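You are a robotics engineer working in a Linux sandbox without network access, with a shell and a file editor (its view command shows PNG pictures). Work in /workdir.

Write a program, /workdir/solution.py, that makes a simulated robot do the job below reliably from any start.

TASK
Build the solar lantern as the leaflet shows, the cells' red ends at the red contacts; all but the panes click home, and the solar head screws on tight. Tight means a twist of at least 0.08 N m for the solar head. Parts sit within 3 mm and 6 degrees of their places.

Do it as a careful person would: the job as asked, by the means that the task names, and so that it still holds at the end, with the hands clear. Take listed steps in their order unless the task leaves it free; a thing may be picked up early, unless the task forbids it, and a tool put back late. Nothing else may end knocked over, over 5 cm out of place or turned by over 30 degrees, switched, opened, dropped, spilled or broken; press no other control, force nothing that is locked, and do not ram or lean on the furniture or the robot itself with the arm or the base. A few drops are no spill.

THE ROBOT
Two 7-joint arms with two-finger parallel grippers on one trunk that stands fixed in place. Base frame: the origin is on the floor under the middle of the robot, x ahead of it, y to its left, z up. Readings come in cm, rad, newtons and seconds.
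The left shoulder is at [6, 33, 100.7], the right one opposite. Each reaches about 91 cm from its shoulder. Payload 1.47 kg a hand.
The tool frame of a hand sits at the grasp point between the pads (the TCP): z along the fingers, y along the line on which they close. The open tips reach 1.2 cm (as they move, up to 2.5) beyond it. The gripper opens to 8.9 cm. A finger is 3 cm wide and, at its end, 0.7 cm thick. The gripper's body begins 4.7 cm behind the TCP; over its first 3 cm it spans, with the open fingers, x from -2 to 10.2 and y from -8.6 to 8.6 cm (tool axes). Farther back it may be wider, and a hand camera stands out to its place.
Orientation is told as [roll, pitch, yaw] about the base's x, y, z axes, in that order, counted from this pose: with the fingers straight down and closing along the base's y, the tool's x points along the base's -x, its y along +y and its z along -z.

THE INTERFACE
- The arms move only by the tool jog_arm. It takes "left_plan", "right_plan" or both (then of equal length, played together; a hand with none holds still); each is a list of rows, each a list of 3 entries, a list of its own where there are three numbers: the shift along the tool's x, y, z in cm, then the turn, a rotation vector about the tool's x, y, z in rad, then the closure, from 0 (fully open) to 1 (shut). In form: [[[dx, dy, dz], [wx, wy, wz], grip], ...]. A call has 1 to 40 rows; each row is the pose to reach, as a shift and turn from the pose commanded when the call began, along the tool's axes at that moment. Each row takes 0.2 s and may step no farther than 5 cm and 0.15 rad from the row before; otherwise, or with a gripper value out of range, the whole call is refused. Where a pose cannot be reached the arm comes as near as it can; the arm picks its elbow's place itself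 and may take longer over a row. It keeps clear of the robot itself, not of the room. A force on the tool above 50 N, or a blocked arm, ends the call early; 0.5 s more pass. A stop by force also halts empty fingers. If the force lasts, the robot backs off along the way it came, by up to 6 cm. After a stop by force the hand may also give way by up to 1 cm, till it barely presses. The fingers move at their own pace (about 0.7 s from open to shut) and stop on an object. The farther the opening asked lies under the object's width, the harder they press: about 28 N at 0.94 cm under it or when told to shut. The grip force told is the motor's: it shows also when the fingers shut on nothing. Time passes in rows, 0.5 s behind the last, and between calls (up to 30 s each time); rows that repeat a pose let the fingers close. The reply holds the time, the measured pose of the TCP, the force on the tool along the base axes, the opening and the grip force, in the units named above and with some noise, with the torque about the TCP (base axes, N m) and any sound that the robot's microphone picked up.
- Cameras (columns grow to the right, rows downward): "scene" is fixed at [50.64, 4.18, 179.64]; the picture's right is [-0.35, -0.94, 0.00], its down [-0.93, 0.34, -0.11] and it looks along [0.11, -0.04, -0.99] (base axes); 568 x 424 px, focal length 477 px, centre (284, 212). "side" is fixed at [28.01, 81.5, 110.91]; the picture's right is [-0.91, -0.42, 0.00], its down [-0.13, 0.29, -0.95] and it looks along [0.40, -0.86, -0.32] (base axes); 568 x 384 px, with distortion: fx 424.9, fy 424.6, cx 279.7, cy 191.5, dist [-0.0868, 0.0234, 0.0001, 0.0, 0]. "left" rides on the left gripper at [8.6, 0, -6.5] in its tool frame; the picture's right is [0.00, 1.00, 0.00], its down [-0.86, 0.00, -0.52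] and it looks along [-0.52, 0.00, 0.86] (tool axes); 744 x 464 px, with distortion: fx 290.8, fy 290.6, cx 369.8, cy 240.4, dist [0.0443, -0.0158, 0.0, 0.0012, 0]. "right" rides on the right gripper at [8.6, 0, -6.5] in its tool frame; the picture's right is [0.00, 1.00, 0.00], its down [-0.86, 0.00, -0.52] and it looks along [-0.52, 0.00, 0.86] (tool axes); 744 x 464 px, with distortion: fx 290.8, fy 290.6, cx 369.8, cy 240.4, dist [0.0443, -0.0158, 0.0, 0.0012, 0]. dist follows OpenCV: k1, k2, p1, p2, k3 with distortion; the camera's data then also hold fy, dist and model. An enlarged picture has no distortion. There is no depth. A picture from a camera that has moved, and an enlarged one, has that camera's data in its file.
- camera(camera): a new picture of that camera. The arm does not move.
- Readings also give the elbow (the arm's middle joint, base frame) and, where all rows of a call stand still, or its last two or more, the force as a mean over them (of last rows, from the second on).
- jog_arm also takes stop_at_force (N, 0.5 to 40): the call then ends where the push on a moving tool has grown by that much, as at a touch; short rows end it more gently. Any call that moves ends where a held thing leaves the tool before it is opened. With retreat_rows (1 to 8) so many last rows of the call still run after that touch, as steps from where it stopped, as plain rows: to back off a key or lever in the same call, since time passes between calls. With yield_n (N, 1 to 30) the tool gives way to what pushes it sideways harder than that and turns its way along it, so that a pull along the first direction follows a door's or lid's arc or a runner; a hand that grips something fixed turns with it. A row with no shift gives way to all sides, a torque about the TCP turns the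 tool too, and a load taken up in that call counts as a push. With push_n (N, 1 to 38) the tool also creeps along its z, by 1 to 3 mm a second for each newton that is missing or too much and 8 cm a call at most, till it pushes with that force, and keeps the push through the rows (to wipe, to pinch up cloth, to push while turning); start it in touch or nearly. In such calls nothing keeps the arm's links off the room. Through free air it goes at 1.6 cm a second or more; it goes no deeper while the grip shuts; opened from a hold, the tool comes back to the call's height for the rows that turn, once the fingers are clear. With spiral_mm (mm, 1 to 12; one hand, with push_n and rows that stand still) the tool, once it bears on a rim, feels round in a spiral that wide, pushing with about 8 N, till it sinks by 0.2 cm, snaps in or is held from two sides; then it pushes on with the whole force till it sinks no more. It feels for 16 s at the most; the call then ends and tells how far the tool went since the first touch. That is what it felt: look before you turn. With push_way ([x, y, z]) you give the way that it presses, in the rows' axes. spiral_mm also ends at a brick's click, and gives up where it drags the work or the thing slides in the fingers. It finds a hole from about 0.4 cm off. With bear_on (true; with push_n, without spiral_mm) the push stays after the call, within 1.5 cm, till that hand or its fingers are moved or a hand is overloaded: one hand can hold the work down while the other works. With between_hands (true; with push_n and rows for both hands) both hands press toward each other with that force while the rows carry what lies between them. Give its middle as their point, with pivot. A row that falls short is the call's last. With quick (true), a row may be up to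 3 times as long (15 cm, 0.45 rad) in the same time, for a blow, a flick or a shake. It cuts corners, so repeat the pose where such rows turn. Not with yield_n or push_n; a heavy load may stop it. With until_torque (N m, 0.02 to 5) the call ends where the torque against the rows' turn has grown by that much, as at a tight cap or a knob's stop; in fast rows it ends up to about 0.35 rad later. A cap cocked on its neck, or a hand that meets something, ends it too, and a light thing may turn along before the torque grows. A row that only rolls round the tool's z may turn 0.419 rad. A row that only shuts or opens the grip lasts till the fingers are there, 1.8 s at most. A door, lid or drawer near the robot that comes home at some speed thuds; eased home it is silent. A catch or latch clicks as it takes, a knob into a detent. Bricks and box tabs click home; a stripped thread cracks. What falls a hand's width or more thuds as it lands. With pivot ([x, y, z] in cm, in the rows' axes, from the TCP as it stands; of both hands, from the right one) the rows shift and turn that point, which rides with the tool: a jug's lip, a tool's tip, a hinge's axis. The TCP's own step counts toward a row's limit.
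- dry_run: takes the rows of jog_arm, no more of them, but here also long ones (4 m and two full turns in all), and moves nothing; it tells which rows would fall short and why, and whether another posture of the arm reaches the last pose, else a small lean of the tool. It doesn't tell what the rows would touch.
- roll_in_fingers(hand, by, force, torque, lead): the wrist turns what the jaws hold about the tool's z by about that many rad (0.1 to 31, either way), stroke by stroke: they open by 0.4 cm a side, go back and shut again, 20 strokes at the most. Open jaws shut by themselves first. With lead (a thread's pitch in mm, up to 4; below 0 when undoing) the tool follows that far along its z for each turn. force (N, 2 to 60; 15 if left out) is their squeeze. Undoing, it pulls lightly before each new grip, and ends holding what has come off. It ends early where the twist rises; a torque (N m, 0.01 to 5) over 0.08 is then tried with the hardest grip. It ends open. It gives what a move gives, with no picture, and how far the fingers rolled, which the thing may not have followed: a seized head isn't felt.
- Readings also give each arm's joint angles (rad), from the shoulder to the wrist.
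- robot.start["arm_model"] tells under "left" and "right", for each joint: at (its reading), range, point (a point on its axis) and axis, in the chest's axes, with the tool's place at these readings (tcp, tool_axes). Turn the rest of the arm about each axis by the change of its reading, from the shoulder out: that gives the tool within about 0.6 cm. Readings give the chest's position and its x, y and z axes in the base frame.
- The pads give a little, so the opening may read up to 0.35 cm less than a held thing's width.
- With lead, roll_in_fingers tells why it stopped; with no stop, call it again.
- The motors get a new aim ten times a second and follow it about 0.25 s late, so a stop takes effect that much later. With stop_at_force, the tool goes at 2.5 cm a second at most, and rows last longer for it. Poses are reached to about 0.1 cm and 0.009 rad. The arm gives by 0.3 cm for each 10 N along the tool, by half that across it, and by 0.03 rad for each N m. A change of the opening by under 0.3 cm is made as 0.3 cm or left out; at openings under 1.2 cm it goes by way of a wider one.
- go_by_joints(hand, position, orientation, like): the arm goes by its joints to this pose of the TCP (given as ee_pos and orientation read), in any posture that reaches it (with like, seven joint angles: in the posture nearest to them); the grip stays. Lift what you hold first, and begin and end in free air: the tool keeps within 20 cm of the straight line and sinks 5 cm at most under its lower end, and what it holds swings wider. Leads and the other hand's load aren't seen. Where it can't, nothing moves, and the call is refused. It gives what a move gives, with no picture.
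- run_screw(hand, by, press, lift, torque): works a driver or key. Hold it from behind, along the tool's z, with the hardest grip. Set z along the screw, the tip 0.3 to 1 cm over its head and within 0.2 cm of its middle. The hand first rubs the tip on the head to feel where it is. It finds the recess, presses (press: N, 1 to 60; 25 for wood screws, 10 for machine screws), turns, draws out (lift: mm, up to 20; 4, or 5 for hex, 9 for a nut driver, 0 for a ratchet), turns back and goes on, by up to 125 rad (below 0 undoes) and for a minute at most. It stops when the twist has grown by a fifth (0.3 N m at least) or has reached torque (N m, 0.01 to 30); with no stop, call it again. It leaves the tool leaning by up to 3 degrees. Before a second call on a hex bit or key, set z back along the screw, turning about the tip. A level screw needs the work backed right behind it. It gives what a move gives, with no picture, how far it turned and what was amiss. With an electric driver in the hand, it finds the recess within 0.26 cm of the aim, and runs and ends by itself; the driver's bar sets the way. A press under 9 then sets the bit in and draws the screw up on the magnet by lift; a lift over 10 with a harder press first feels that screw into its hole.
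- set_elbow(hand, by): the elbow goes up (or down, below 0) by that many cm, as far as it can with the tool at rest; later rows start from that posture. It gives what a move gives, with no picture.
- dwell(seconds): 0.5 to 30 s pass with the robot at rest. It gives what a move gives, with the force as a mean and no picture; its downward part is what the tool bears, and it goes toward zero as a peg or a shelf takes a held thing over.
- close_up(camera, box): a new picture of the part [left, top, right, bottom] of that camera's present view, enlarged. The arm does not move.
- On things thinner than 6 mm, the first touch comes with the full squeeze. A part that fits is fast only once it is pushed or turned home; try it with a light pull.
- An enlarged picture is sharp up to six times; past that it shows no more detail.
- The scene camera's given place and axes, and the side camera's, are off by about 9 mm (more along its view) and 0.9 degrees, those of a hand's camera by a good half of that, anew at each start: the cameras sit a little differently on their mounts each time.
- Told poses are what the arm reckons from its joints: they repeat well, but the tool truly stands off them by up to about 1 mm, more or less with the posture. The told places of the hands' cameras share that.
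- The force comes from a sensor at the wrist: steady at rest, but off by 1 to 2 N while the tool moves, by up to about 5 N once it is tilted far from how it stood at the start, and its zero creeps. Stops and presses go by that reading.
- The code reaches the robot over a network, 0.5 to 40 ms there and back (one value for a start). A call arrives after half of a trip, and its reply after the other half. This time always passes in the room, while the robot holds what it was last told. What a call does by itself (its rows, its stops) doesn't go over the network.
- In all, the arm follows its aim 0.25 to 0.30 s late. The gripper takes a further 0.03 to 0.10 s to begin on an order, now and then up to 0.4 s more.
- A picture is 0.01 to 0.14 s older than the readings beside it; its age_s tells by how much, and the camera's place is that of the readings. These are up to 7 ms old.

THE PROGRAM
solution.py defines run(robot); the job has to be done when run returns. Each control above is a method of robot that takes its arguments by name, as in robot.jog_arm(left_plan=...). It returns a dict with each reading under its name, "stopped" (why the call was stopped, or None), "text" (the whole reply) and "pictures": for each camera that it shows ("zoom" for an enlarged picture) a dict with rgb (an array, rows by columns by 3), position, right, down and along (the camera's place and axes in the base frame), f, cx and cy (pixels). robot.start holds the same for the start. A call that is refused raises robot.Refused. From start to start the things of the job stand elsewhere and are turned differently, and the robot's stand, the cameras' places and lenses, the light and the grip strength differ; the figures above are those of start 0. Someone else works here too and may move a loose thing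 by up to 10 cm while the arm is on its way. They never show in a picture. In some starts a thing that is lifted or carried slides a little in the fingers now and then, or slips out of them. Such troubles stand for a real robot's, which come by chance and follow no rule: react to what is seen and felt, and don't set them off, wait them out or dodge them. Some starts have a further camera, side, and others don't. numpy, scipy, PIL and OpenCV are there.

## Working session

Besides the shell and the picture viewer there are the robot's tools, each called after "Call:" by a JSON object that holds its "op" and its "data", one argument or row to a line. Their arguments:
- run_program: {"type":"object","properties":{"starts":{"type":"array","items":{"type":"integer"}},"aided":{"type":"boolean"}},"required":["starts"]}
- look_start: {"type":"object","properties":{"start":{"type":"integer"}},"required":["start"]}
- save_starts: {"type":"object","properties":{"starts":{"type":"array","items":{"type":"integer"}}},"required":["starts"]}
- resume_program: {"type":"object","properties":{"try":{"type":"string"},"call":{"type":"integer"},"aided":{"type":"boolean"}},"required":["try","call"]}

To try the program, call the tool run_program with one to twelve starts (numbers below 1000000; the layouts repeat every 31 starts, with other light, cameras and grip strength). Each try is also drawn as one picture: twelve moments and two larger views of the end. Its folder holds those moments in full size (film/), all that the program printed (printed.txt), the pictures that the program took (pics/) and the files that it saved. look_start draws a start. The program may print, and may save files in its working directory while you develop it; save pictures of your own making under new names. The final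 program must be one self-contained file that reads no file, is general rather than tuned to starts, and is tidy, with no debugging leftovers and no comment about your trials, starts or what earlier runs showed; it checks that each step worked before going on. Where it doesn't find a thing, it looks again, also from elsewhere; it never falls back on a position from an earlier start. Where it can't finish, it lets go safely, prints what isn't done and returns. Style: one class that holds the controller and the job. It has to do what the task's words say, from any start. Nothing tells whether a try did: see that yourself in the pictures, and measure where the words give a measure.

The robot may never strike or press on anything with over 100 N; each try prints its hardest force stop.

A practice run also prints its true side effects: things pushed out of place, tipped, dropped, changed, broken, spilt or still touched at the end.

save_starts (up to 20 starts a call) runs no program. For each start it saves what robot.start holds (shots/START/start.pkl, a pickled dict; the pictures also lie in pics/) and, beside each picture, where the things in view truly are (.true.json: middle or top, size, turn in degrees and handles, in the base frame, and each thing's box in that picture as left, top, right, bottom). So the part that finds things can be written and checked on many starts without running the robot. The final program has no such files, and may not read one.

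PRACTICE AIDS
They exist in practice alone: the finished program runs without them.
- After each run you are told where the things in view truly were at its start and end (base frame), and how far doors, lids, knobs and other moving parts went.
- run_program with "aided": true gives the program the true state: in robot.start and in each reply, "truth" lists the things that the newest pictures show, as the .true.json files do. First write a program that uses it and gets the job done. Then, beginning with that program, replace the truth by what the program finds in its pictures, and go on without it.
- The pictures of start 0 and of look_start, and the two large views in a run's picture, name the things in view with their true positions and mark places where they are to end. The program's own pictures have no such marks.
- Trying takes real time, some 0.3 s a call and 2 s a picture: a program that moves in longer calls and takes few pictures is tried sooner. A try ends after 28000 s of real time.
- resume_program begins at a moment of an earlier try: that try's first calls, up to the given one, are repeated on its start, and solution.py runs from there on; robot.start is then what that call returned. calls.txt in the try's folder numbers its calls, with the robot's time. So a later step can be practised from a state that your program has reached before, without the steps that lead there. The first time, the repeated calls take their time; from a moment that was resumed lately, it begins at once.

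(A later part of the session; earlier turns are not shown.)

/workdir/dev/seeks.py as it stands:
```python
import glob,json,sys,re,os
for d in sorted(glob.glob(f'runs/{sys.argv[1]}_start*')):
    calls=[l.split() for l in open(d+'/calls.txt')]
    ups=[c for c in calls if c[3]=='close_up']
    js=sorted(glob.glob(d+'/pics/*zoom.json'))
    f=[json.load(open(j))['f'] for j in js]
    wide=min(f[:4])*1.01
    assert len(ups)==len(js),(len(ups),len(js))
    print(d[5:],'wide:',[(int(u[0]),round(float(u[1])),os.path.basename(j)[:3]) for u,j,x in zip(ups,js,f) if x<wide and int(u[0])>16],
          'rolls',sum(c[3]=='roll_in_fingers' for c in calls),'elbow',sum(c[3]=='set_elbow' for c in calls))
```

Call:
{"op": "run_program", "data": {
  "starts": [305,306,307,308,309,310,311,312,313,314,315,316]
}}

```text
start 305: the program ran to its end; ended at 784 s after 383 calls; force stops 0; side effects: none; picture: runs/075_start305/film.png
truly, at the start (base frame, cm): lantern base middle [64.1, -4.1, 75.8], turned -96.0 degrees; lantern pane middle [60.0, -26.3, 79.6], turned 2.0 degrees; lantern pane middle [60.2, -30.7, 79.6], turned 2.0 degrees; lantern pane middle [60.3, -35.1, 79.6], turned 2.0 degrees; lantern pane middle [60.5, -39.5, 79.6], turned 2.0 degrees; rechargeable cell middle [47.1, 10.1, 75.2], turned -72.0 degrees; rechargeable cell middle [51.1, 11.4, 75.2], turned -72.0 degrees; battery cover middle [48.6, -9.6, 74.9], turned 107.0 degrees; electric candle middle [68.3, -19.9, 75.7], turned 0.0 degrees; corner post middle [48.1, -29.0, 80.6], turned -96.0 degrees; corner post middle [47.6, -33.8, 80.6], turned -96.0 degrees; corner post middle [47.2, -38.6, 80.6], turned -96.0 degrees; corner post middle [46.7, -43.4, 80.6], turned -96.0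 degrees; lantern roof middle [69.1, 14.4, 77.0], turned -87.0 degrees; solar head middle [52.2, 25.4, 75.1], turned 44.0 degrees; cell rest middle [49.1, 10.7, 74.4], turned -72.0 degrees
truly, at the end (base frame, cm): lantern base middle [59.1, -1.1, 75.8], turned 158.0 degrees; lantern pane middle [63.4, -2.8, 82.7], turned 69.0 degrees; lantern pane middle [57.4, -5.3, 82.7], turned -22.0 degrees; lantern pane middle [60.8, 3.2, 82.7], turned -21.0 degrees; lantern pane middle [54.8, 0.6, 82.7], turned 68.0 degrees; rechargeable cell middle [59.7, 0.4, 76.3], turned 158.0 degrees; rechargeable cell middle [58.5, -2.6, 76.3], turned 158.0 degrees; battery cover middle [59.1, -1.1, 78.2], turned 68.0 degrees; electric candle middle [59.1, -1.1, 81.1], turned 123.0 degrees; corner post middle [61.6, -7.1, 82.1], turned -112.0 degrees; corner post middle [65.0, 1.5, 82.1], turned -112.0 degrees; corner post middle [53.1, -3.6, 82.1], turned -112.0 degrees; corner post middle [56.5, 4.9, 82.1], turned 158.0 degrees; lantern roof middle [59.1, -1.1, 90.1], turned -112.0 degrees; solar head middle [59.1, -1.1, 93.0], turned -170.0 degrees; post holder middle [47.4, -36.2, 75.1], turned -95.0 degrees
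The lantern is built.

start 306: the program ran to its end; ended at 738 s after 371 calls; force stops 0; side effects: none; picture: runs/075_start306/film.png
truly, at the start (base frame, cm): lantern base middle [63.5, 2.1, 75.8], turned -68.0 degrees; lantern pane middle [67.4, -21.0, 79.6], turned -16.0 degrees; lantern pane middle [66.2, -25.2, 79.6], turned -16.0 degrees; lantern pane middle [65.0, -29.4, 79.6], turned -16.0 degrees; lantern pane middle [63.7, -33.7, 79.6], turned -16.0 degrees; rechargeable cell middle [47.6, 19.7, 75.2], turned -100.0 degrees; rechargeable cell middle [51.7, 19.0, 75.2], turned -100.0 degrees; battery cover middle [46.1, 7.7, 74.9], turned -147.0 degrees; electric candle middle [66.4, -12.7, 75.7], turned 180.0 degrees; corner post middle [51.6, -23.3, 80.6], turned -107.0 degrees; corner post middle [50.2, -27.9, 80.6], turned -107.0 degrees; corner post middle [48.8, -32.5, 80.6], turned -107.0 degrees; corner post middle [47.4, -37.1, 80.6], turned -107.0 degrees; lantern roof middle [63.9, 22.1, 77.0], turned -87.0 degrees; solar head middle [49.8, 36.4, 75.1], turned 173.0 degrees; cell rest middle [49.6, 19.4, 74.4], turned -100.0 degrees
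truly, at the end (base frame, cm): lantern base middle [57.1, -2.2, 75.8], turned -14.0 degrees; lantern pane middle [61.6, -3.2, 82.7], turned 76.0 degrees; lantern pane middle [58.2, 2.4, 82.7], turned -14.0 degrees; lantern pane middle [56.0, -6.6, 82.7], turned -14.0 degrees; lantern pane middle [52.6, -1.1, 82.7], turned 76.0 degrees; rechargeable cell middle [57.5, -0.6, 76.3], turned -15.0 degrees; rechargeable cell middle [56.7, -3.7, 76.3], turned -14.0 degrees; battery cover middle [57.1, -2.2, 78.2], turned 166.0 degrees; electric candle middle [57.1, -2.2, 81.1], turned -126.0 degrees; corner post middle [60.4, -7.8, 82.1], turned 165.0 degrees; corner post middle [62.7, 1.2, 82.1], turned 166.0 degrees; corner post middle [53.8, 3.4, 82.1], turned 165.0 degrees; corner post middle [51.5, -5.5, 82.1], turned -105.0 degrees; lantern roof middle [57.1, -2.2, 90.1], turned -104.0 degrees; solar head middle [57.1, -2.2, 93.0], turned -66.0 degrees; post holder middle [49.5, -30.2, 75.1], turned -107.0 degrees
The lantern is built.

start 307: the program ran to its end; ended at 788 s after 384 calls; force stops 0; side effects: none; picture: runs/075_start307/film.png
truly, at the start (base frame, cm): lantern base middle [69.3, -7.5, 75.8], turned -171.0 degrees; lantern pane middle [58.2, -21.9, 79.6], turned 22.0 degrees; lantern pane middle [59.9, -25.9, 79.6], turned 22.0 degrees; lantern pane middle [61.6, -30.0, 79.6], turned 22.0 degrees; lantern pane middle [63.2, -34.1, 79.6], turned 22.0 degrees; rechargeable cell middle [50.6, 14.0, 75.2], turned -58.0 degrees; rechargeable cell middle [54.1, 16.2, 75.2], turned -58.0 degrees; battery cover middle [55.0, -1.2, 74.9], turned 12.0 degrees; electric candle middle [44.4, -2.9, 75.7], turned -101.0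 degrees; corner post middle [45.3, -23.3, 80.6], turned -94.0 degrees; corner post middle [45.0, -28.1, 80.6], turned -94.0 degrees; corner post middle [44.7, -32.9, 80.6], turned -94.0 degrees; corner post middle [44.4, -37.6, 80.6], turned -94.0 degrees; lantern roof middle [69.2, 29.6, 77.0], turned 56.0 degrees; solar head middle [68.4, 12.1, 75.1], turned 5.0 degrees; post holder middle [44.9, -30.5, 75.1], turned -94.0 degrees
truly, at the end (base frame, cm): lantern base middle [58.1, -5.9, 75.8], turned 167.0 degrees; lantern pane middle [62.6, -6.8, 82.7], turned 77.0 degrees; lantern pane middle [57.1, -10.3, 82.7], turned -13.0 degrees; lantern pane middle [59.2, -1.4, 82.7], turned -13.0 degrees; lantern pane middle [53.7, -4.9, 82.7], turned 77.0 degrees; rechargeable cell middle [58.5, -4.3, 76.3], turned 167.0 degrees; rechargeable cell middle [57.7, -7.4, 76.3], turned 167.0 degrees; battery cover middle [58.1, -5.9, 78.2], turned -13.0 degrees; electric candle middle [58.1, -5.9, 81.1], turned -126.0 degrees; corner post middle [61.6, -11.4, 82.1], turned 167.0 degrees; corner post middle [63.6, -2.4, 82.1], turned -103.0 degrees; corner post middle [52.6, -9.3, 82.1], turned -103.0 degrees; corner post middle [54.7, -0.3, 82.1], turned -103.0 degrees; lantern roof middle [58.1, -5.9, 90.1], turned -13.0 degrees; solar head middle [58.1, -5.9, 93.0], turned 137.0 degrees; post holder middle [44.9, -30.5, 75.1], turned -94.0 degrees
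The lantern is built.

start 308: the program ran to its end; ended at 790 s after 393 calls; force stops 0; side effects: none; picture: runs/075_start308/film.png
truly, at the start (base frame, cm): lantern base middle [79.4, 3.8, 75.8], turned -61.0 degrees; lantern pane middle [73.1, -24.0, 79.6], turned 6.0 degrees; lantern pane middle [73.6, -28.4, 79.6], turned 6.0 degrees; lantern pane middle [74.0, -32.7, 79.6], turned 6.0 degrees; lantern pane middle [74.5, -37.1, 79.6], turned 6.0 degrees; rechargeable cell middle [60.3, 13.2, 75.2], turned -99.0 degrees; rechargeable cell middle [64.4, 12.6, 75.2], turned -99.0 degrees; battery cover middle [62.6, -1.4, 74.9], turned -111.0 degrees; electric candle middle [79.6, -14.8, 75.7], turned -61.0 degrees; corner post middle [62.5, -19.0, 80.6], turned -96.0 degrees; corner post middle [62.1, -23.8, 80.6], turned -96.0 degrees; corner post middle [61.6, -28.6, 80.6], turned -96.0 degrees; corner post middle [61.1, -33.4, 80.6], turned -96.0 degrees; lantern roof middle [73.5, 28.9, 77.0], turned -70.0 degrees; solar head middle [59.0, 33.3, 75.1], turned -176.0 degrees; cell rest middle [62.4, 12.9, 74.4], turned -99.0 degrees
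truly, at the end (base frame, cm): lantern base middle [62.9, 0.1, 75.8], turned -12.0 degrees; lantern pane middle [67.4, -0.8, 82.7], turned 78.0 degrees; lantern pane middle [61.9, -4.4, 82.7], turned -12.0 degrees; lantern pane middle [63.8, 4.6, 82.7], turned -12.0 degrees; lantern pane middle [58.3, 1.1, 82.7], turned 78.0 degrees; rechargeable cell middle [62.5, -1.5, 76.3], turned -12.0 degrees; rechargeable cell middle [63.2, 1.7, 76.3], turned -12.0 degrees; battery cover middle [62.9, 0.1, 78.2], turned -102.0 degrees; electric candle middle [62.8, 0.1, 81.1], turned -158.0 degrees; corner post middle [66.4, -5.3, 82.1], turned 168.0 degrees; corner post middle [68.3, 3.7, 82.1], turned 168.0 degrees; corner post middle [57.4, -3.4, 82.1], turned -102.0 degrees; corner post middle [59.3, 5.6, 82.1], turned -102.0 degrees; lantern roof middle [62.9, 0.1, 90.1], turned -101.0 degrees; solar head middle [62.9, 0.1, 93.0], turned -20.0 degrees
The lantern is built.

start 309: the program ran to its end; ended at 770 s after 383 calls; force stops 0; side effects: none; picture: runs/075_start309/film.png
truly, at the start (base frame, cm): lantern base middle [68.5, -0.9, 75.8], turned -86.0 degrees; lantern pane middle [60.2, -18.7, 79.6], turned -13.0 degrees; lantern pane middle [59.1, -22.9, 79.6], turned -13.0 degrees; lantern pane middle [58.1, -27.2, 79.6], turned -13.0 degrees; lantern pane middle [57.1, -31.5, 79.6], turned -13.0 degrees; rechargeable cell middle [47.0, 9.8, 75.2], turned -105.0 degrees; rechargeable cell middle [51.1, 8.7, 75.2], turned -105.0 degrees; battery cover middle [52.5, -3.5, 74.9], turned 0.0 degrees; electric candle middle [50.4, -40.0, 75.7], turned 5.0 degrees; corner post middle [44.8, -16.0, 80.6], turned -90.0 degrees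; corner post middle [44.8, -20.8, 80.6], turned -90.0 degrees; corner post middle [44.9, -25.6, 80.6], turned -90.0 degrees; corner post middle [44.9, -30.4, 80.6], turned -90.0 degrees; lantern roof middle [65.9, 17.7, 77.0], turned 54.0 degrees; solar head middle [51.2, 33.7, 75.1], turned -11.0 degrees; pane holder middle [58.7, -24.9, 75.2], turned -103.0 degrees
truly, at the end (base frame, cm): lantern base middle [57.5, -2.6, 75.8], turned -116.0 degrees; lantern pane middle [61.7, -4.6, 82.7], turned 64.0 degrees; lantern pane middle [59.5, 1.5, 82.7], turned -25.0 degrees; lantern pane middle [55.6, -6.8, 82.7], turned -25.0 degrees; lantern pane middle [53.4, -0.7, 82.7], turned 64.0 degrees; rechargeable cell middle [58.9, -3.3, 76.3], turned -116.0 degrees; rechargeable cell middle [56.1, -1.9, 76.3], turned -116.0 degrees; battery cover middle [57.5, -2.6, 78.2], turned -26.0 degrees; electric candle middle [57.5, -2.6, 81.1], turned -139.0 degrees; corner post middle [63.6, -0.5, 82.1], turned 154.0 degrees; corner post middle [59.6, -8.7, 82.1], turned 154.0 degrees; corner post middle [55.3, 3.5, 82.1], turned -116.0 degrees; corner post middle [51.3, -4.8, 82.1], turned -116.0 degrees; lantern roof middle [57.5, -2.6, 90.1], turned -26.0 degrees; solar head middle [57.5, -2.6, 93.0], turned 104.0 degrees; post holder middle [44.8, -23.2, 75.1], turned -90.0 degrees
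The lantern is built.

start 310: the program ran to its end; ended at 814 s after 409 calls; force stops 0; side effects: none; picture: runs/075_start310/film.png
truly, at the start (base frame, cm): lantern base middle [79.0, -4.8, 75.8], turned 166.0 degrees; lantern pane middle [69.2, -22.8, 79.6], turned -2.0 degrees; lantern pane middle [69.0, -27.2, 79.6], turned -2.0 degrees; lantern pane middle [68.9, -31.6, 79.6], turned -2.0 degrees; lantern pane middle [68.7, -36.0, 79.6], turned -2.0 degrees; rechargeable cell middle [68.7, 20.9, 75.2], turned -86.0 degrees; rechargeable cell middle [72.9, 21.2, 75.2], turned -86.0 degrees; battery cover middle [64.4, 8.8, 74.9], turned -57.0 degrees; electric candle middle [80.0, -19.0, 75.7], turned 23.0 degrees; corner post middle [55.4, -11.8, 80.6], turned -88.0 degrees; corner post middle [55.6, -16.6, 80.6], turned -88.0 degrees; corner post middle [55.7, -21.4, 80.6], turned -88.0 degrees; corner post middle [55.9, -26.2, 80.6], turned -88.0 degrees; lantern roof middle [75.7, 34.8, 77.0], turned -89.0 degrees; solar head middle [58.3, 39.3, 75.1], turned 155.0 degrees; post holder middle [55.7, -19.0, 75.1], turned -88.0 degrees
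truly, at the end (base frame, cm): lantern base middle [58.5, -1.2, 75.8], turned -100.0 degrees; lantern pane middle [63.1, -2.0, 82.7], turned 80.0 degrees; lantern pane middle [59.3, 3.4, 82.7], turned -10.0 degrees; lantern pane middle [57.8, -5.7, 82.7], turned -10.0 degrees; lantern pane middle [54.0, -0.4, 82.7], turned 80.0 degrees; rechargeable cell middle [57.0, -0.9, 76.3], turned -101.0 degrees; rechargeable cell middle [60.1, -1.5, 76.3], turned -100.0 degrees; battery cover middle [58.5, -1.2, 78.2], turned -100.0 degrees; electric candle middle [58.5, -1.1, 81.1], turned -157.0 degrees; corner post middle [63.9, 2.5, 82.1], turned 170.0 degrees; corner post middle [62.2, -6.5, 82.1], turned 170.0 degrees; corner post middle [53.2, -4.9, 82.1], turned -100.0 degrees; corner post middle [54.8, 4.2, 82.1], turned -100.0 degrees; lantern roof middle [58.5, -1.2, 90.1], turned -100.0 degrees; solar head middle [58.5, -1.2, 93.0], turned -74.0 degrees; post holder middle [55.7, -19.0, 75.1], turned -88.0 degrees
The lantern is built.

start 311: the program ran to its end; ended at 786 s after 400 calls; force stops 0; side effects: none; picture: runs/075_start311/film.png
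truly, at the start (base frame, cm): lantern base middle [68.5, 2.8, 75.8], turned -153.0 degrees; lantern pane middle [63.6, -23.9, 79.6], turned -7.0 degrees; lantern pane middle [63.0, -28.2, 79.6], turned -7.0 degrees; lantern pane middle [62.5, -32.6, 79.6], turned -7.0 degrees; lantern pane middle [61.9, -37.0, 79.6], turned -7.0 degrees; rechargeable cell middle [56.2, 21.7, 75.2], turned -113.0 degrees; rechargeable cell middle [60.1, 20.0, 75.2], turned -113.0 degrees; battery cover middle [53.7, 5.0, 74.9], turned 92.0 degrees; electric candle middle [70.2, -15.8, 75.7], turned -18.0 degrees; corner post middle [50.5, -12.7, 80.6], turned -94.0 degrees; corner post middle [50.2, -17.5, 80.6], turned -94.0 degrees; corner post middle [49.9, -22.3, 80.6], turned -94.0 degrees; corner post middle [49.6, -27.1, 80.6], turned -94.0 degrees; lantern roof middle [73.0, 23.0, 77.0], turned 71.0 degrees; solar head middle [59.0, 37.3, 75.1], turned 74.0 degrees; post holder middle [50.0, -19.9, 75.1], turned -94.0 degrees
truly, at the end (base frame, cm): lantern base middle [56.0, 0.2, 75.8], turned 167.0 degrees; lantern pane middle [60.6, -0.8, 82.7], turned 77.0 degrees; lantern pane middle [55.1, -4.3, 82.7], turned -12.0 degrees; lantern pane middle [57.0, 4.6, 82.7], turned -12.0 degrees; lantern pane middle [51.5, 1.1, 82.7], turned 78.0 degrees; rechargeable cell middle [55.7, -1.4, 76.3], turned 167.0 degrees; rechargeable cell middle [56.4, 1.7, 76.3], turned 168.0 degrees; battery cover middle [56.0, 0.2, 78.2], turned 77.0 degrees; electric candle middle [56.0, 0.1, 81.1], turned -92.0 degrees; corner post middle [61.5, 3.6, 82.1], turned 167.0 degrees; corner post middle [59.5, -5.3, 82.1], turned 168.0 degrees; corner post middle [50.5, -3.3, 82.1], turned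 167.0 degrees; corner post middle [52.6, 5.7, 82.1], turned -103.0 degrees; lantern roof middle [56.0, 0.2, 90.1], turned -13.0 degrees; solar head middle [56.0, 0.2, 93.0], turned -135.0 degrees; post holder middle [50.0, -19.9, 75.1], turned -94.0 degrees
The lantern is built.

start 312: the program ran to its end; ended at 792 s after 386 calls; force stops 0; side effects: none; picture: runs/075_start312/film.png
truly, at the start (base frame, cm): lantern base middle [69.4, -10.1, 75.8], turned -92.0 degrees; lantern pane middle [68.7, -31.6, 79.6], turned 34.0 degrees; lantern pane middle [71.2, -35.2, 79.6], turned 34.0 degrees; lantern pane middle [73.7, -38.8, 79.6], turned 34.0 degrees; lantern pane middle [76.2, -42.4, 79.6], turned 34.0 degrees; rechargeable cell middle [55.6, 5.4, 75.2], turned -80.0 degrees; rechargeable cell middle [59.7, 6.2, 75.2], turned -80.0 degrees; battery cover middle [56.0, -5.4, 74.9], turned 141.0 degrees; electric candle middle [83.1, -13.2, 75.7], turned 156.0 degrees; corner post middle [55.9, -28.8, 80.6], turned -88.0 degrees; corner post middle [56.1, -33.6, 80.6], turned -88.0 degrees; corner post middle [56.3, -38.4, 80.6], turned -88.0 degrees; corner post middle [56.5, -43.2, 80.6], turned -88.0 degrees; lantern roof middle [72.1, 7.6, 77.0], turned 9.0 degrees; solar head middle [60.5, 21.9, 75.1], turned 0.0 degrees; post holder middle [56.2, -36.0, 75.1], turned -88.0 degrees
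truly, at the end (base frame, cm): lantern base middle [59.0, -5.9, 75.8], turned 162.0 degrees; lantern pane middle [63.4, -7.3, 82.7], turned 72.0 degrees; lantern pane middle [57.6, -10.2, 82.7], turned -17.0 degrees; lantern pane middle [60.3, -1.4, 82.7], turned -17.0 degrees; lantern pane middle [54.6, -4.5, 82.7], turned 72.0 degrees; rechargeable cell middle [59.5, -4.3, 76.3], turned 162.0 degrees; rechargeable cell middle [58.5, -7.4, 76.3], turned 163.0 degrees; battery cover middle [59.0, -5.9, 78.2], turned 162.0 degrees; electric candle middle [59.0, -5.9, 81.1], turned -62.0 degrees; corner post middle [62.0, -11.7, 82.1], turned -108.0 degrees; corner post middle [64.8, -2.9, 82.1], turned -108.0 degrees; corner post middle [53.2, -8.8, 82.1], turned -108.0 degrees; corner post middle [56.0, -0.1, 82.1], turned -108.0 degrees; lantern roof middle [59.0, -5.9, 90.1], turned -18.0 degrees; solar head middle [59.0, -5.9, 93.0], turned 125.0 degrees; post holder middle [56.2, -36.0, 75.1], turned -88.0 degrees
The lantern is built.

start 313: the program ran to its end; ended at 755 s after 366 calls; force stops 0; side effects: none; picture: runs/075_start313/film.png
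truly, at the start (base frame, cm): lantern base middle [71.9, -3.4, 75.8], turned -128.0 degrees; lantern pane middle [72.2, -23.2, 79.6], turned -15.0 degrees; lantern pane middle [71.0, -27.5, 79.6], turned -15.0 degrees; lantern pane middle [69.9, -31.7, 79.6], turned -15.0 degrees; lantern pane middle [68.8, -36.0, 79.6], turned -15.0 degrees; rechargeable cell middle [52.6, 14.5, 75.2], turned -76.0 degrees; rechargeable cell middle [56.7, 15.5, 75.2], turned -76.0 degrees; battery cover middle [54.3, 4.5, 74.9], turned -93.0 degrees; electric candle middle [56.9, -9.1, 75.7], turned -99.0 degrees; corner post middle [51.4, -22.5, 80.6], turned -84.0 degrees; corner post middle [51.9, -27.3, 80.6], turned -84.0 degrees; corner post middle [52.4, -32.1, 80.6], turned -84.0 degrees; corner post middle [52.9, -36.8, 80.6], turned -84.0 degrees; lantern roof middle [71.6, 14.7, 77.0], turned 19.0 degrees; solar head middle [60.5, 35.0, 75.1], turned 47.0 degrees; post holder middle [52.2, -29.7, 75.1], turned -84.0 degrees
truly, at the end (base frame, cm): lantern base middle [55.9, -8.0, 75.8], turned 164.0 degrees; lantern pane middle [60.3, -9.2, 82.7], turned 75.0 degrees; lantern pane middle [57.2, -3.6, 82.7], turned -15.0 degrees; lantern pane middle [54.8, -12.4, 82.7], turned -15.0 degrees; lantern pane middle [51.4, -6.8, 82.7], turned 75.0 degrees; rechargeable cell middle [55.5, -9.5, 76.3], turned 165.0 degrees; rechargeable cell middle [56.3, -6.4, 76.3], turned 164.0 degrees; battery cover middle [55.9, -8.0, 78.2], turned -106.0 degrees; electric candle middle [55.9, -8.0, 81.1], turned -28.0 degrees; corner post middle [61.6, -4.8, 82.1], turned -106.0 degrees; corner post middle [59.1, -13.6, 82.1], turned -106.0 degrees; corner post middle [52.7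, -2.3, 82.1], turned -106.0 degrees; corner post middle [50.3, -11.2, 82.1], turned -106.0 degrees; lantern roof middle [55.9, -8.0, 90.1], turned -15.0 degrees; solar head middle [55.9, -8.0, 93.0], turned 166.0 degrees; post holder middle [52.1, -29.7, 75.1], turned -84.0 degrees
The lantern is built.

start 314: the program ran to its end; ended at 847 s after 427 calls; force stops 0; side effects: none; picture: runs/075_start314/film.png
truly, at the start (base frame, cm): lantern base middle [65.9, 5.1, 75.8], turned -136.0 degrees; lantern pane middle [64.5, -15.8, 79.6], turned -1.0 degrees; lantern pane middle [64.4, -20.2, 79.6], turned -1.0 degrees; lantern pane middle [64.3, -24.6, 79.6], turned -1.0 degrees; lantern pane middle [64.2, -29.0, 79.6], turned -1.0 degrees; rechargeable cell middle [44.9, 12.6, 75.2], turned -88.0 degrees; rechargeable cell middle [49.1, 12.7, 75.2], turned -88.0 degrees; battery cover middle [46.4, -5.9, 74.9], turned -20.0 degrees; electric candle middle [47.2, 24.1, 75.7], turned -116.0 degrees; corner post middle [53.9, -26.5, 80.6], turned -98.0 degrees; corner post middle [53.3, -31.3, 80.6], turned -98.0 degrees; corner post middle [52.6, -36.1, 80.6], turned -98.0 degrees; corner post middle [52.0, -40.8, 80.6], turned -98.0 degrees; lantern roof middle [61.6, 22.9, 77.0], turned 95.0 degrees; solar head middle [49.2, 35.8, 75.1], turned -165.0 degrees; cell rest middle [47.0, 12.7, 74.4], turned -88.0 degrees
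truly, at the end (base frame, cm): lantern base middle [57.0, 1.3, 75.8], turned 162.0 degrees; lantern pane middle [61.4, -0.1, 82.7], turned 72.0 degrees; lantern pane middle [55.5, -3.1, 82.7], turned -18.0 degrees; lantern pane middle [58.4, 5.7, 82.7], turned -18.0 degrees; lantern pane middle [52.6, 2.7, 82.7], turned 72.0 degrees; rechargeable cell middle [56.5, -0.2, 76.3], turned 162.0 degrees; rechargeable cell middle [57.5, 2.8, 76.3], turned 162.0 degrees; battery cover middle [57.0, 1.3, 78.2], turned -18.0 degrees; electric candle middle [57.0, 1.3, 81.1], turned 27.0 degrees; corner post middle [60.0, -4.5, 82.1], turned 162.0 degrees; corner post middle [62.8, 4.3, 82.1], turned -108.0 degrees; corner post middle [51.2, -1.7, 82.1], turned -108.0 degrees; corner post middle [54.0, 7.1, 82.1], turned 161.0 degrees; lantern roof middle [57.0, 1.3, 90.1], turned 72.0 degrees; solar head middle [57.0, 1.3, 93.0], turned -24.0 degrees; post holder middle [52.9, -33.7, 75.1], turned -98.0 degrees
The lantern is built.

start 315: the program ran to its end; ended at 832 s after 408 calls; force stops 0; side effects: none; picture: runs/075_start315/film.png
truly, at the start (base frame, cm): lantern base middle [73.0, -7.4, 75.8], turned -119.0 degrees; lantern pane middle [71.2, -21.2, 79.6], turned -10.0 degrees; lantern pane middle [70.4, -25.5, 79.6], turned -10.0 degrees; lantern pane middle [69.7, -29.9, 79.6], turned -10.0 degrees; lantern pane middle [68.9, -34.2, 79.6], turned -10.0 degrees; rechargeable cell middle [57.5, 14.0, 75.2], turned -88.0 degrees; rechargeable cell middle [61.7, 14.2, 75.2], turned -88.0 degrees; battery cover middle [57.5, 1.1, 74.9], turned 33.0 degrees; electric candle middle [78.4, 8.8, 75.7], turned -25.0 degrees; corner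 post middle [57.3, -18.0, 80.6], turned -90.0 degrees; corner post middle [57.3, -22.8, 80.6], turned -90.0 degrees; corner post middle [57.3, -27.6, 80.6], turned -90.0 degrees; corner post middle [57.3, -32.4, 80.6], turned -90.0 degrees; lantern roof middle [75.5, 25.4, 77.0], turned -13.0 degrees; solar head middle [63.8, 24.3, 75.1], turned 177.0 degrees; cell rest middle [59.6, 14.1, 74.4], turned -88.0 degrees
truly, at the end (base frame, cm): lantern base middle [59.2, -4.0, 75.8], turned -102.0 degrees; lantern pane middle [63.8, -4.9, 82.7], turned 79.0 degrees; lantern pane middle [60.1, 0.5, 82.7], turned -12.0 degrees; lantern pane middle [58.3, -8.5, 82.7], turned -12.0 degrees; lantern pane middle [54.7, -3.1, 82.7], turned 79.0 degrees; rechargeable cell middle [57.7, -3.7, 76.3], turned -102.0 degrees; rechargeable cell middle [60.8, -4.4, 76.3], turned -102.0 degrees; battery cover middle [59.2, -4.0, 78.2], turned -12.0 degrees; electric candle middle [59.2, -4.0, 81.1], turned -157.0 degrees; corner post middle [64.7, -0.5, 82.1], turned 168.0 degrees; corner post middle [62.8, -9.5, 82.1], turned -102.0 degrees; corner post middle [55.7, 1.4, 82.1], turned -102.0 degrees; corner post middle [53.8, -7.6, 82.1], turned -102.0 degrees; lantern roof middle [59.2, -4.0, 90.1], turned -12.0 degrees; solar head middle [59.2, -4.0, 93.0], turned -42.0 degrees; post holder middle [57.3, -25.2, 75.1], turned -90.0 degrees
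The lantern is built.

start 316: the program ran to its end; ended at 731 s after 352 calls; force stops 0; side effects: none; picture: runs/075_start316/film.png
truly, at the start (base frame, cm): lantern base middle [65.2, -7.7, 75.8], turned -4.0 degrees; lantern pane middle [66.2, -22.9, 79.6], turned 11.0 degrees; lantern pane middle [67.1, -27.2, 79.6], turned 11.0 degrees; lantern pane middle [67.9, -31.5, 79.6], turned 11.0 degrees; lantern pane middle [68.7, -35.9, 79.6], turned 11.0 degrees; rechargeable cell middle [50.3, 18.8, 75.2], turned -85.0 degrees; rechargeable cell middle [54.5, 19.1, 75.2], turned -85.0 degrees; battery cover middle [47.0, 5.0, 74.9], turned -77.0 degrees; electric candle middle [65.7, 14.2, 75.7], turned -95.0 degrees; corner post middle [46.3, -19.5, 80.6], turned -74.0 degrees; corner post middle [47.6, -24.2, 80.6], turned -74.0 degrees; corner post middle [48.9, -28.8, 80.6], turned -74.0 degrees; corner post middle [50.3, -33.4, 80.6], turned -74.0 degrees; lantern roof middle [68.2, 29.8, 77.0], turned 73.0 degrees; solar head middle [49.2, 31.8, 75.1], turned 111.0 degrees; cell rest middle [52.4, 19.0, 74.4], turned -85.0 degrees
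truly, at the end (base frame, cm): lantern base middle [57.9, -6.1, 75.8], turned -12.0 degrees; lantern pane middle [62.4, -7.0, 82.7], turned 78.0 degrees; lantern pane middle [58.7, -1.6, 82.7], turned -12.0 degrees; lantern pane middle [56.9, -10.5, 82.7], turned -12.0 degrees; lantern pane middle [53.4, -5.2, 82.7], turned 78.0 degrees; rechargeable cell middle [57.5, -7.6, 76.3], turned -12.0 degrees; rechargeable cell middle [58.2, -4.5, 76.3], turned -12.0 degrees; battery cover middle [57.9, -6.1, 78.2], turned -102.0 degrees; electric candle middle [57.9, -6.0, 81.1], turned -169.0 degrees; corner post middle [61.4, -11.5, 82.1], turned -103.0 degrees; corner post middle [63.3, -2.5, 82.1], turned -102.0 degrees; corner post middle [52.4, -9.6, 82.1], turned -102.0 degrees; corner post middle [54.3, -0.6, 82.1], turned -103.0 degrees; lantern roof middle [57.9, -6.1, 90.1], turned -12.0 degrees; solar head middle [57.9, -6.1, 93.0], turned -131.0 degrees; post holder middle [48.3, -26.5, 75.1], turned -74.0 degrees
The lantern is built.
```

```bash
cd /workdir && cmp solution.py final_v3.py && echo same && python3 dev/seeks.py 075 | cut -c1-260; cat dev/around.py | head -60
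```

```text
same
075_start305 wide: [(29, 63, '037'), (31, 71, '040')] rolls 1 elbow 0
075_start306 wide: [(33, 66, '042'), (130, 229, '158'), (132, 231, '160'), (134, 232, '162'), (328, 597, '373'), (330, 602, '375'), (332, 605, '377')] rolls 1 elbow 0
075_start307 wide: [(30, 63, '038'), (33, 70, '042')] rolls 1 elbow 1
075_start308 wide: [(30, 64, '038'), (33, 72, '042'), (165, 305, '196'), (167, 307, '198')] rolls 1 elbow 0
075_start309 wide: [(30, 61, '038'), (33, 70, '042'), (126, 226, '153'), (128, 228, '155'), (350, 650, '395'), (352, 654, '397'), (354, 658, '399'), (356, 662, '401')] rolls 1 elbow 0
075_start310 wide: [(30, 62, '038'), (33, 72, '042'), (35, 80, '045'), (50, 113, '065'), (52, 118, '068'), (54, 122, '070')] rolls 1 elbow 0
075_start311 wide: [(30, 65, '038'), (33, 73, '042'), (35, 80, '045'), (169, 304, '201'), (171, 305, '203'), (173, 307, '205'), (175, 308, '207'), (372, 689, '419'), (374, 692, '421')] rolls 1 elbow 0
075_start312 wide: [(30, 62, '038'), (33, 72, '042'), (152, 283, '182'), (154, 285, '184')] rolls 1 elbow 0
075_start313 wide: [(30, 62, '038'), (33, 71, '042'), (35, 80, '045'), (148, 274, '178'), (150, 276, '180')] rolls 1 elbow 0
075_start314 wide: [(33, 73, '042'), (56, 124, '072'), (58, 129, '075'), (60, 132, '077'), (136, 250, '164'), (138, 255, '167'), (140, 258, '169'), (194, 344, '228'), (196, 346, '230')] rolls 1 elbow 0
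075_start315 wide: [(30, 63, '038'), (33, 72, '042'), (73, 153, '093'), (75, 158, '095'), (77, 162, '098')] rolls 1 elbow 0
075_start316 wide: [(30, 62, '038'), (33, 70, '042'), (133, 246, '161'), (135, 248, '163')] rolls 1 elbow 0
import glob,sys,os,cv2,numpy as np
run=sys.argv[1]; rows=[]
for a in sys.argv[2:]:
    st,n=a.split(':'); d=f'runs/{run}_start{st}'
    calls=[l.split() for l in open(d+'/calls.txt')]
    ups=[c for c in calls if c[3]=='close_up']; ps=sorted(glob.glob(d+'/pics/*zoom.png'))
    k=[int(u[0]) for u in ups].index(int(n)); row=[]
    for i in (k-3,k-2,k-1,k,k+2,k+3):
        im=cv2.resize(cv2.imread(ps[i]),(330,206),interpolation=cv2.INTER_AREA)
        cv2.putText(im,f'{st} c{ups[i][0]} {ups[i][1]}s',(4,16),0,0.5,(0,255,255),1); row.append(im)
    rows.append(np.hstack(row))
    print(st,' '.join(f"{c[0]}{c[3][0]}({float(c[1])-float(p[1]):.1f})" for p,c in zip(calls[int(n)-16:int(n)],calls[int(n)-15:int(n)+1])))
cv2.imwrite('view/m.png',np.vstack(rows))
```

```bash
cd /workdir && python3 dev/around.py 075 306:328 309:350 310:50 311:372 314:56 314:136 315:73; for s in 305 306 307 308 309 310 311 312 313 314 315 316; do echo "== $s"; cut -c1-200 runs/075_start$s/printed.txt | tail -8; done
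```

```text
306 314c(2.0) 315j(4.6) 316j(8.5) 317j(0.9) 318j(1.4) 319c(0.0) 320c(2.2) 321j(4.8) 322g(1.8) 323g(3.1) 324c(0.0) 325j(1.5) 326g(2.5) 327j(1.4) 328c(0.0) 329g(4.9)
309 336j(1.4) 337c(0.0) 338c(2.3) 339j(4.9) 340g(1.8) 341g(3.6) 342c(0.1) 343j(1.2) 344j(2.2) 345j(1.2) 346j(1.3) 347j(2.6) 348j(3.4) 349j(1.6) 350c(0.0) 351j(4.0)
310 36j(8.2) 37g(1.6) 38j(1.9) 39j(2.0) 40j(4.0) 41j(1.5) 42j(3.6) 43j(1.2) 44g(1.5) 45j(1.7) 46c(0.0) 47j(1.4) 48g(2.6) 49j(1.4) 50c(0.0) 51g(5.0)
311 358j(1.3) 359c(0.0) 360c(2.3) 361j(5.2) 362g(2.6) 363g(4.0) 364c(0.0) 365j(1.1) 366j(2.2) 367j(1.1) 368j(1.4) 369j(2.5) 370j(4.2) 371j(1.6) 372c(0.0) 373j(3.5)
314 42g(2.7) 43g(1.9) 44j(1.8) 45c(0.0) 46j(1.2) 47j(2.1) 48j(1.2) 49j(1.4) 50j(1.2) 51j(1.3) 52j(1.2) 53c(0.0) 54g(3.1) 55j(1.6) 56c(0.0) 57g(4.9)
314 122c(0.1) 123j(1.1) 124j(2.0) 125j(2.4) 126j(1.2) 127j(1.3) 128j(1.1) 129j(4.0) 130j(1.2) 131j(1.3) 132c(0.1) 133g(2.1) 134g(2.9) 135j(1.4) 136c(0.0) 137g(5.0)
315 59j(1.1) 60g(1.8) 61g(2.6) 62j(1.3) 63c(0.0) 64j(1.5) 65j(2.2) 66j(1.2) 67j(1.4) 68j(1.1) 69j(1.4) 70c(0.0) 71g(3.6) 72j(1.6) 73c(0.1) 74g(4.9)
== 305
The lantern is built.
== 306
The lantern is built.
== 307
The lantern is built.
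== 308
The lantern is built.
== 309
The lantern is built.
== 310
The lantern is built.
== 311
The lantern is built.
== 312
The lantern is built.
== 313
The lantern is built.
== 314
The lantern is built.
== 315
The lantern is built.
== 316
The lantern is built.
```

View /workdir/view/m.png

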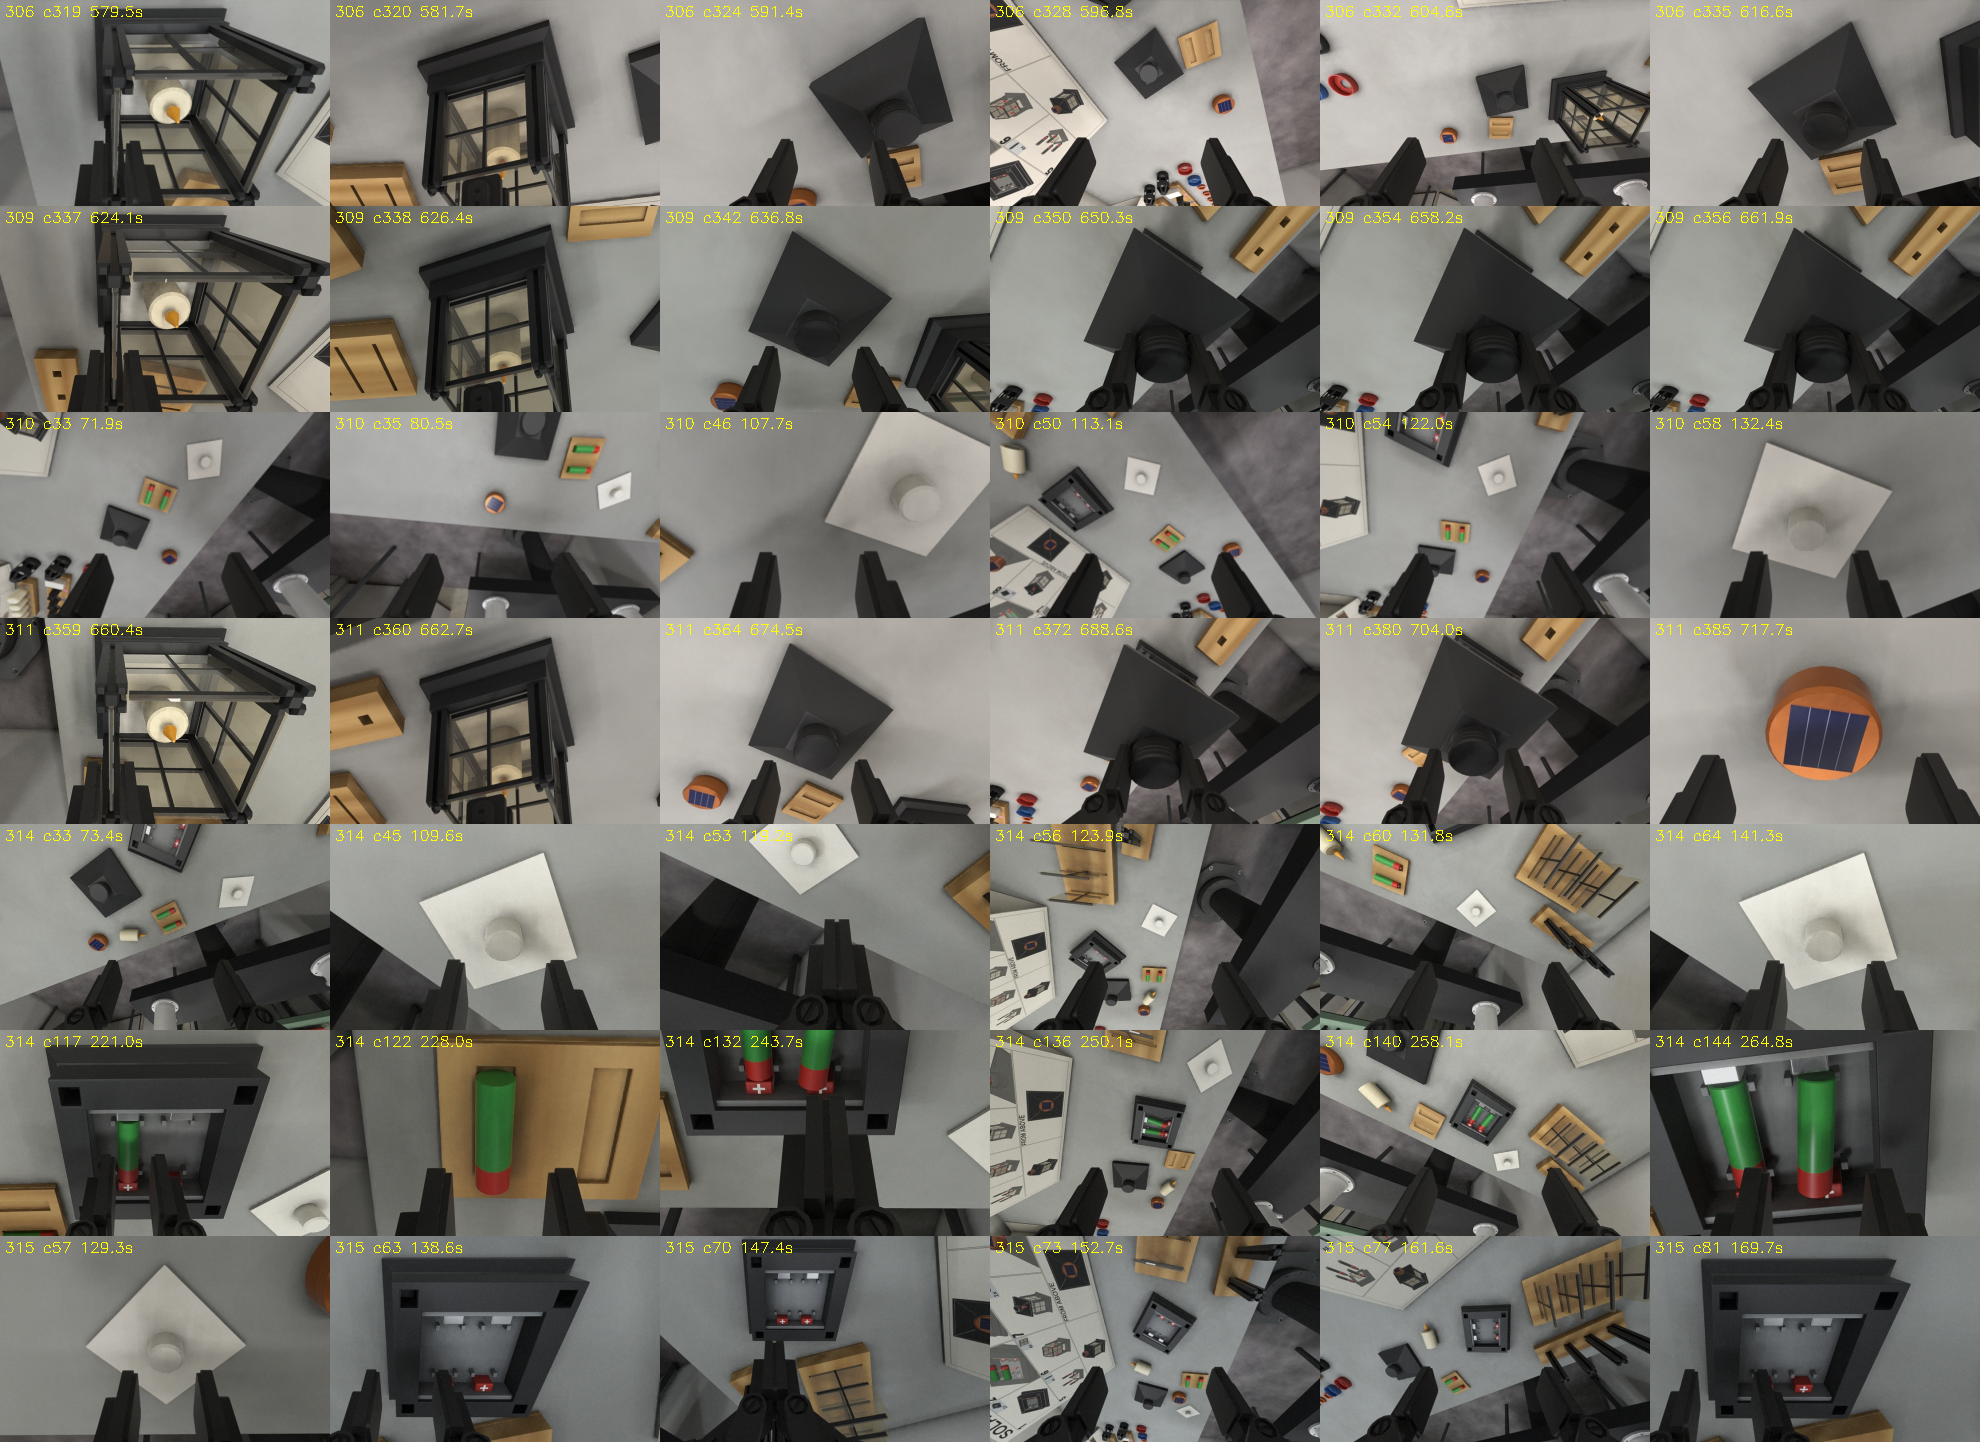

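```bash
cd /workdir && ls runs/075_start314 && head -5 runs/075_start314/calls.txt && ls dev && grep -il "thud\|slip\|left the" runs/075_start3*/*.txt runs/075_start3*/*.json 2>/dev/null; for s in 305 306 307 308 309 310 311 312 313 314 315 316; do echo "$s $(wc -l < runs/075_start$s/calls.txt) zooms $(grep -c close_up runs/075_start$s/calls.txt)"; done
```

```text
calls.txt
film
film.png
pics
printed.txt
solution.py
1 4.1 s go_by_joints
2 8.3 s go_by_joints
3 8.3 s close_up
4 9.8 s go_by_joints
5 9.8 s close_up
around.py
c18.py
cal2.py
celloff.py
col.py
cs.py
cut.py
e1.py
e2.py
e3.py
e4.py
e5.py
e6.py
e7.py
e8.py
e9.py
f1.py
f2.py
f3.py
fake.py
fk.sh
full.py
fz.py
g1.py
g2.py
g3.py
g4.py
g5.py
g6.py
h1.py
h2.py
h3.py
h3.sh
h4.py
h5.py
h6.py
h7.py
h8.py
h9.py
hunt.py
inject.py
inject2.py
j1.py
j2.py
j3.py
j4.py
k1.py
k2.py
kin0.py
layouts.py
lib0.py
lying.py
m1.py
m2.py
m3.py
m4.py
mbase.py
meas.py
mfing.py
mism.py
mnt.py
mont.py
mparts.py
ov.py
r1.py
r2.py
r3.py
r301.py
r5.py
r6.py
rde.py
rep.py
res.py
s1.py
s10.py
s2.py
s3.py
s4.py
s5.py
s6.py
s7.py
s8.py
s9.py
seeks.py
show.py
slides.py
slides2.py
slides3.py
surv.py
sw.py
t1.py
t2.py
t301.py
t301b.py
top.py
top2.py
vis.py
vw.py
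worlds
xlib.py
305 383 zooms 88
306 371 zooms 93
307 384 zooms 91
308 393 zooms 91
309 383 zooms 94
310 409 zooms 95
311 400 zooms 96
312 386 zooms 94
313 366 zooms 83
314 427 zooms 103
315 408 zooms 95
316 352 zooms 82
```

```bash
cd /workdir && grep -n "roll_in_fingers" -B25 -A22 solution.py | sed -n 1,110p
```

```text
1683-        """Lowers the part till it bears, feeling round for the way in if asked; tells whether it has entered its seat."""
1684-        kind, drop = self.load.kind, self.load.hold.drop
1685-        entered = 3.0 if kind is PANE else kind.snap + 0.25
1686-
1687-        def height():
1688-            return self.tool(hand)[2, 3] - goal[2, 3] - drop
1689-
1690-        self.glide(hand, shift(z=-0.2 - height()) @ self.tool(hand), 0.3, stop_at_force=4)
1691-        self.check_grip()
1692-        if kind is PANE and entered < height() < 8.8:
1693-            self.glide(hand, shift(z=-0.2 - height()) @ self.tool(hand), 0.3, stop_at_force=10, yield_n=2)
1694-        elif kind is not PANE and feel and height() > entered:
1695-            self.press(hand, 8, spiral_mm=3)
1696-        return height() < entered
1697-
1698-    def click_home(self, hand):
1699-        """Pushes the part home, ever harder till it has been heard to click; tells whether it did."""
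1700-        for force in (20, 30, 36):
1701-            self.press(hand, force)
1702-            if 'snap' in self.heard:
1703-                return True
1704-        return False
1705-
1706-    def roll(self, hand, angle, **options):
1707-        """Turns the head in the fingers; gives how far they rolled, and whether the twist rose to the torque asked for."""
1708:        text = self.call('roll_in_fingers', hand=hand, by=angle, lead=math.copysign(4, angle), force=30, **options)['text']
1709-        self.closure[hand] = 1 - self.opening(hand) / WIDEST
1710-        return sum(map(float, re.findall(r'rolled: (-?[\d.]+)', text))), 'rose to the torque' in text
1711-
1712-    def screw_tight(self, hand):
1713-        """Turns the head on till the twist is well over what counts as tight; takes it off again if it binds within its first turn."""
1714-        rolled, tight = self.roll(hand, 14, torque=0.15)
1715-        if tight and rolled > 2 * PI:
1716-            return True
1717-        self.roll(hand, -14)
1718-        self.fingers(hand, 0)
1719-        return False
1720-
1721-    def insert(self, plan):
1722-        hand, thing, kind = plan.hand, plan.thing, plan.thing.kind
1723-        thing.aim = inverse(self.base.pose) @ plan.target
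1724-        self.travel(hand, shift(z=kind.lead) @ plan.target @ inverse(thing.grip))
1725-        for attempt, aside in enumerate((0, 0, 0.2, -0.2, 0.4, -0.4) if kind is PANE else (0, 0, 0, 0)):
1726-            goal = self.align(hand, thing.aim @ shift(y=aside))
1727-            if kind is HEAD and lean(goal) > 0.06 or fouls_clips(kind, inverse(thing.grip)):
1728-                raise Mishap(f'the {kind.name} has shifted in the fingers')
1729-            self.heard = ''
1730-            if self.lower(hand, goal, kind is CELL or attempt > 0):
```

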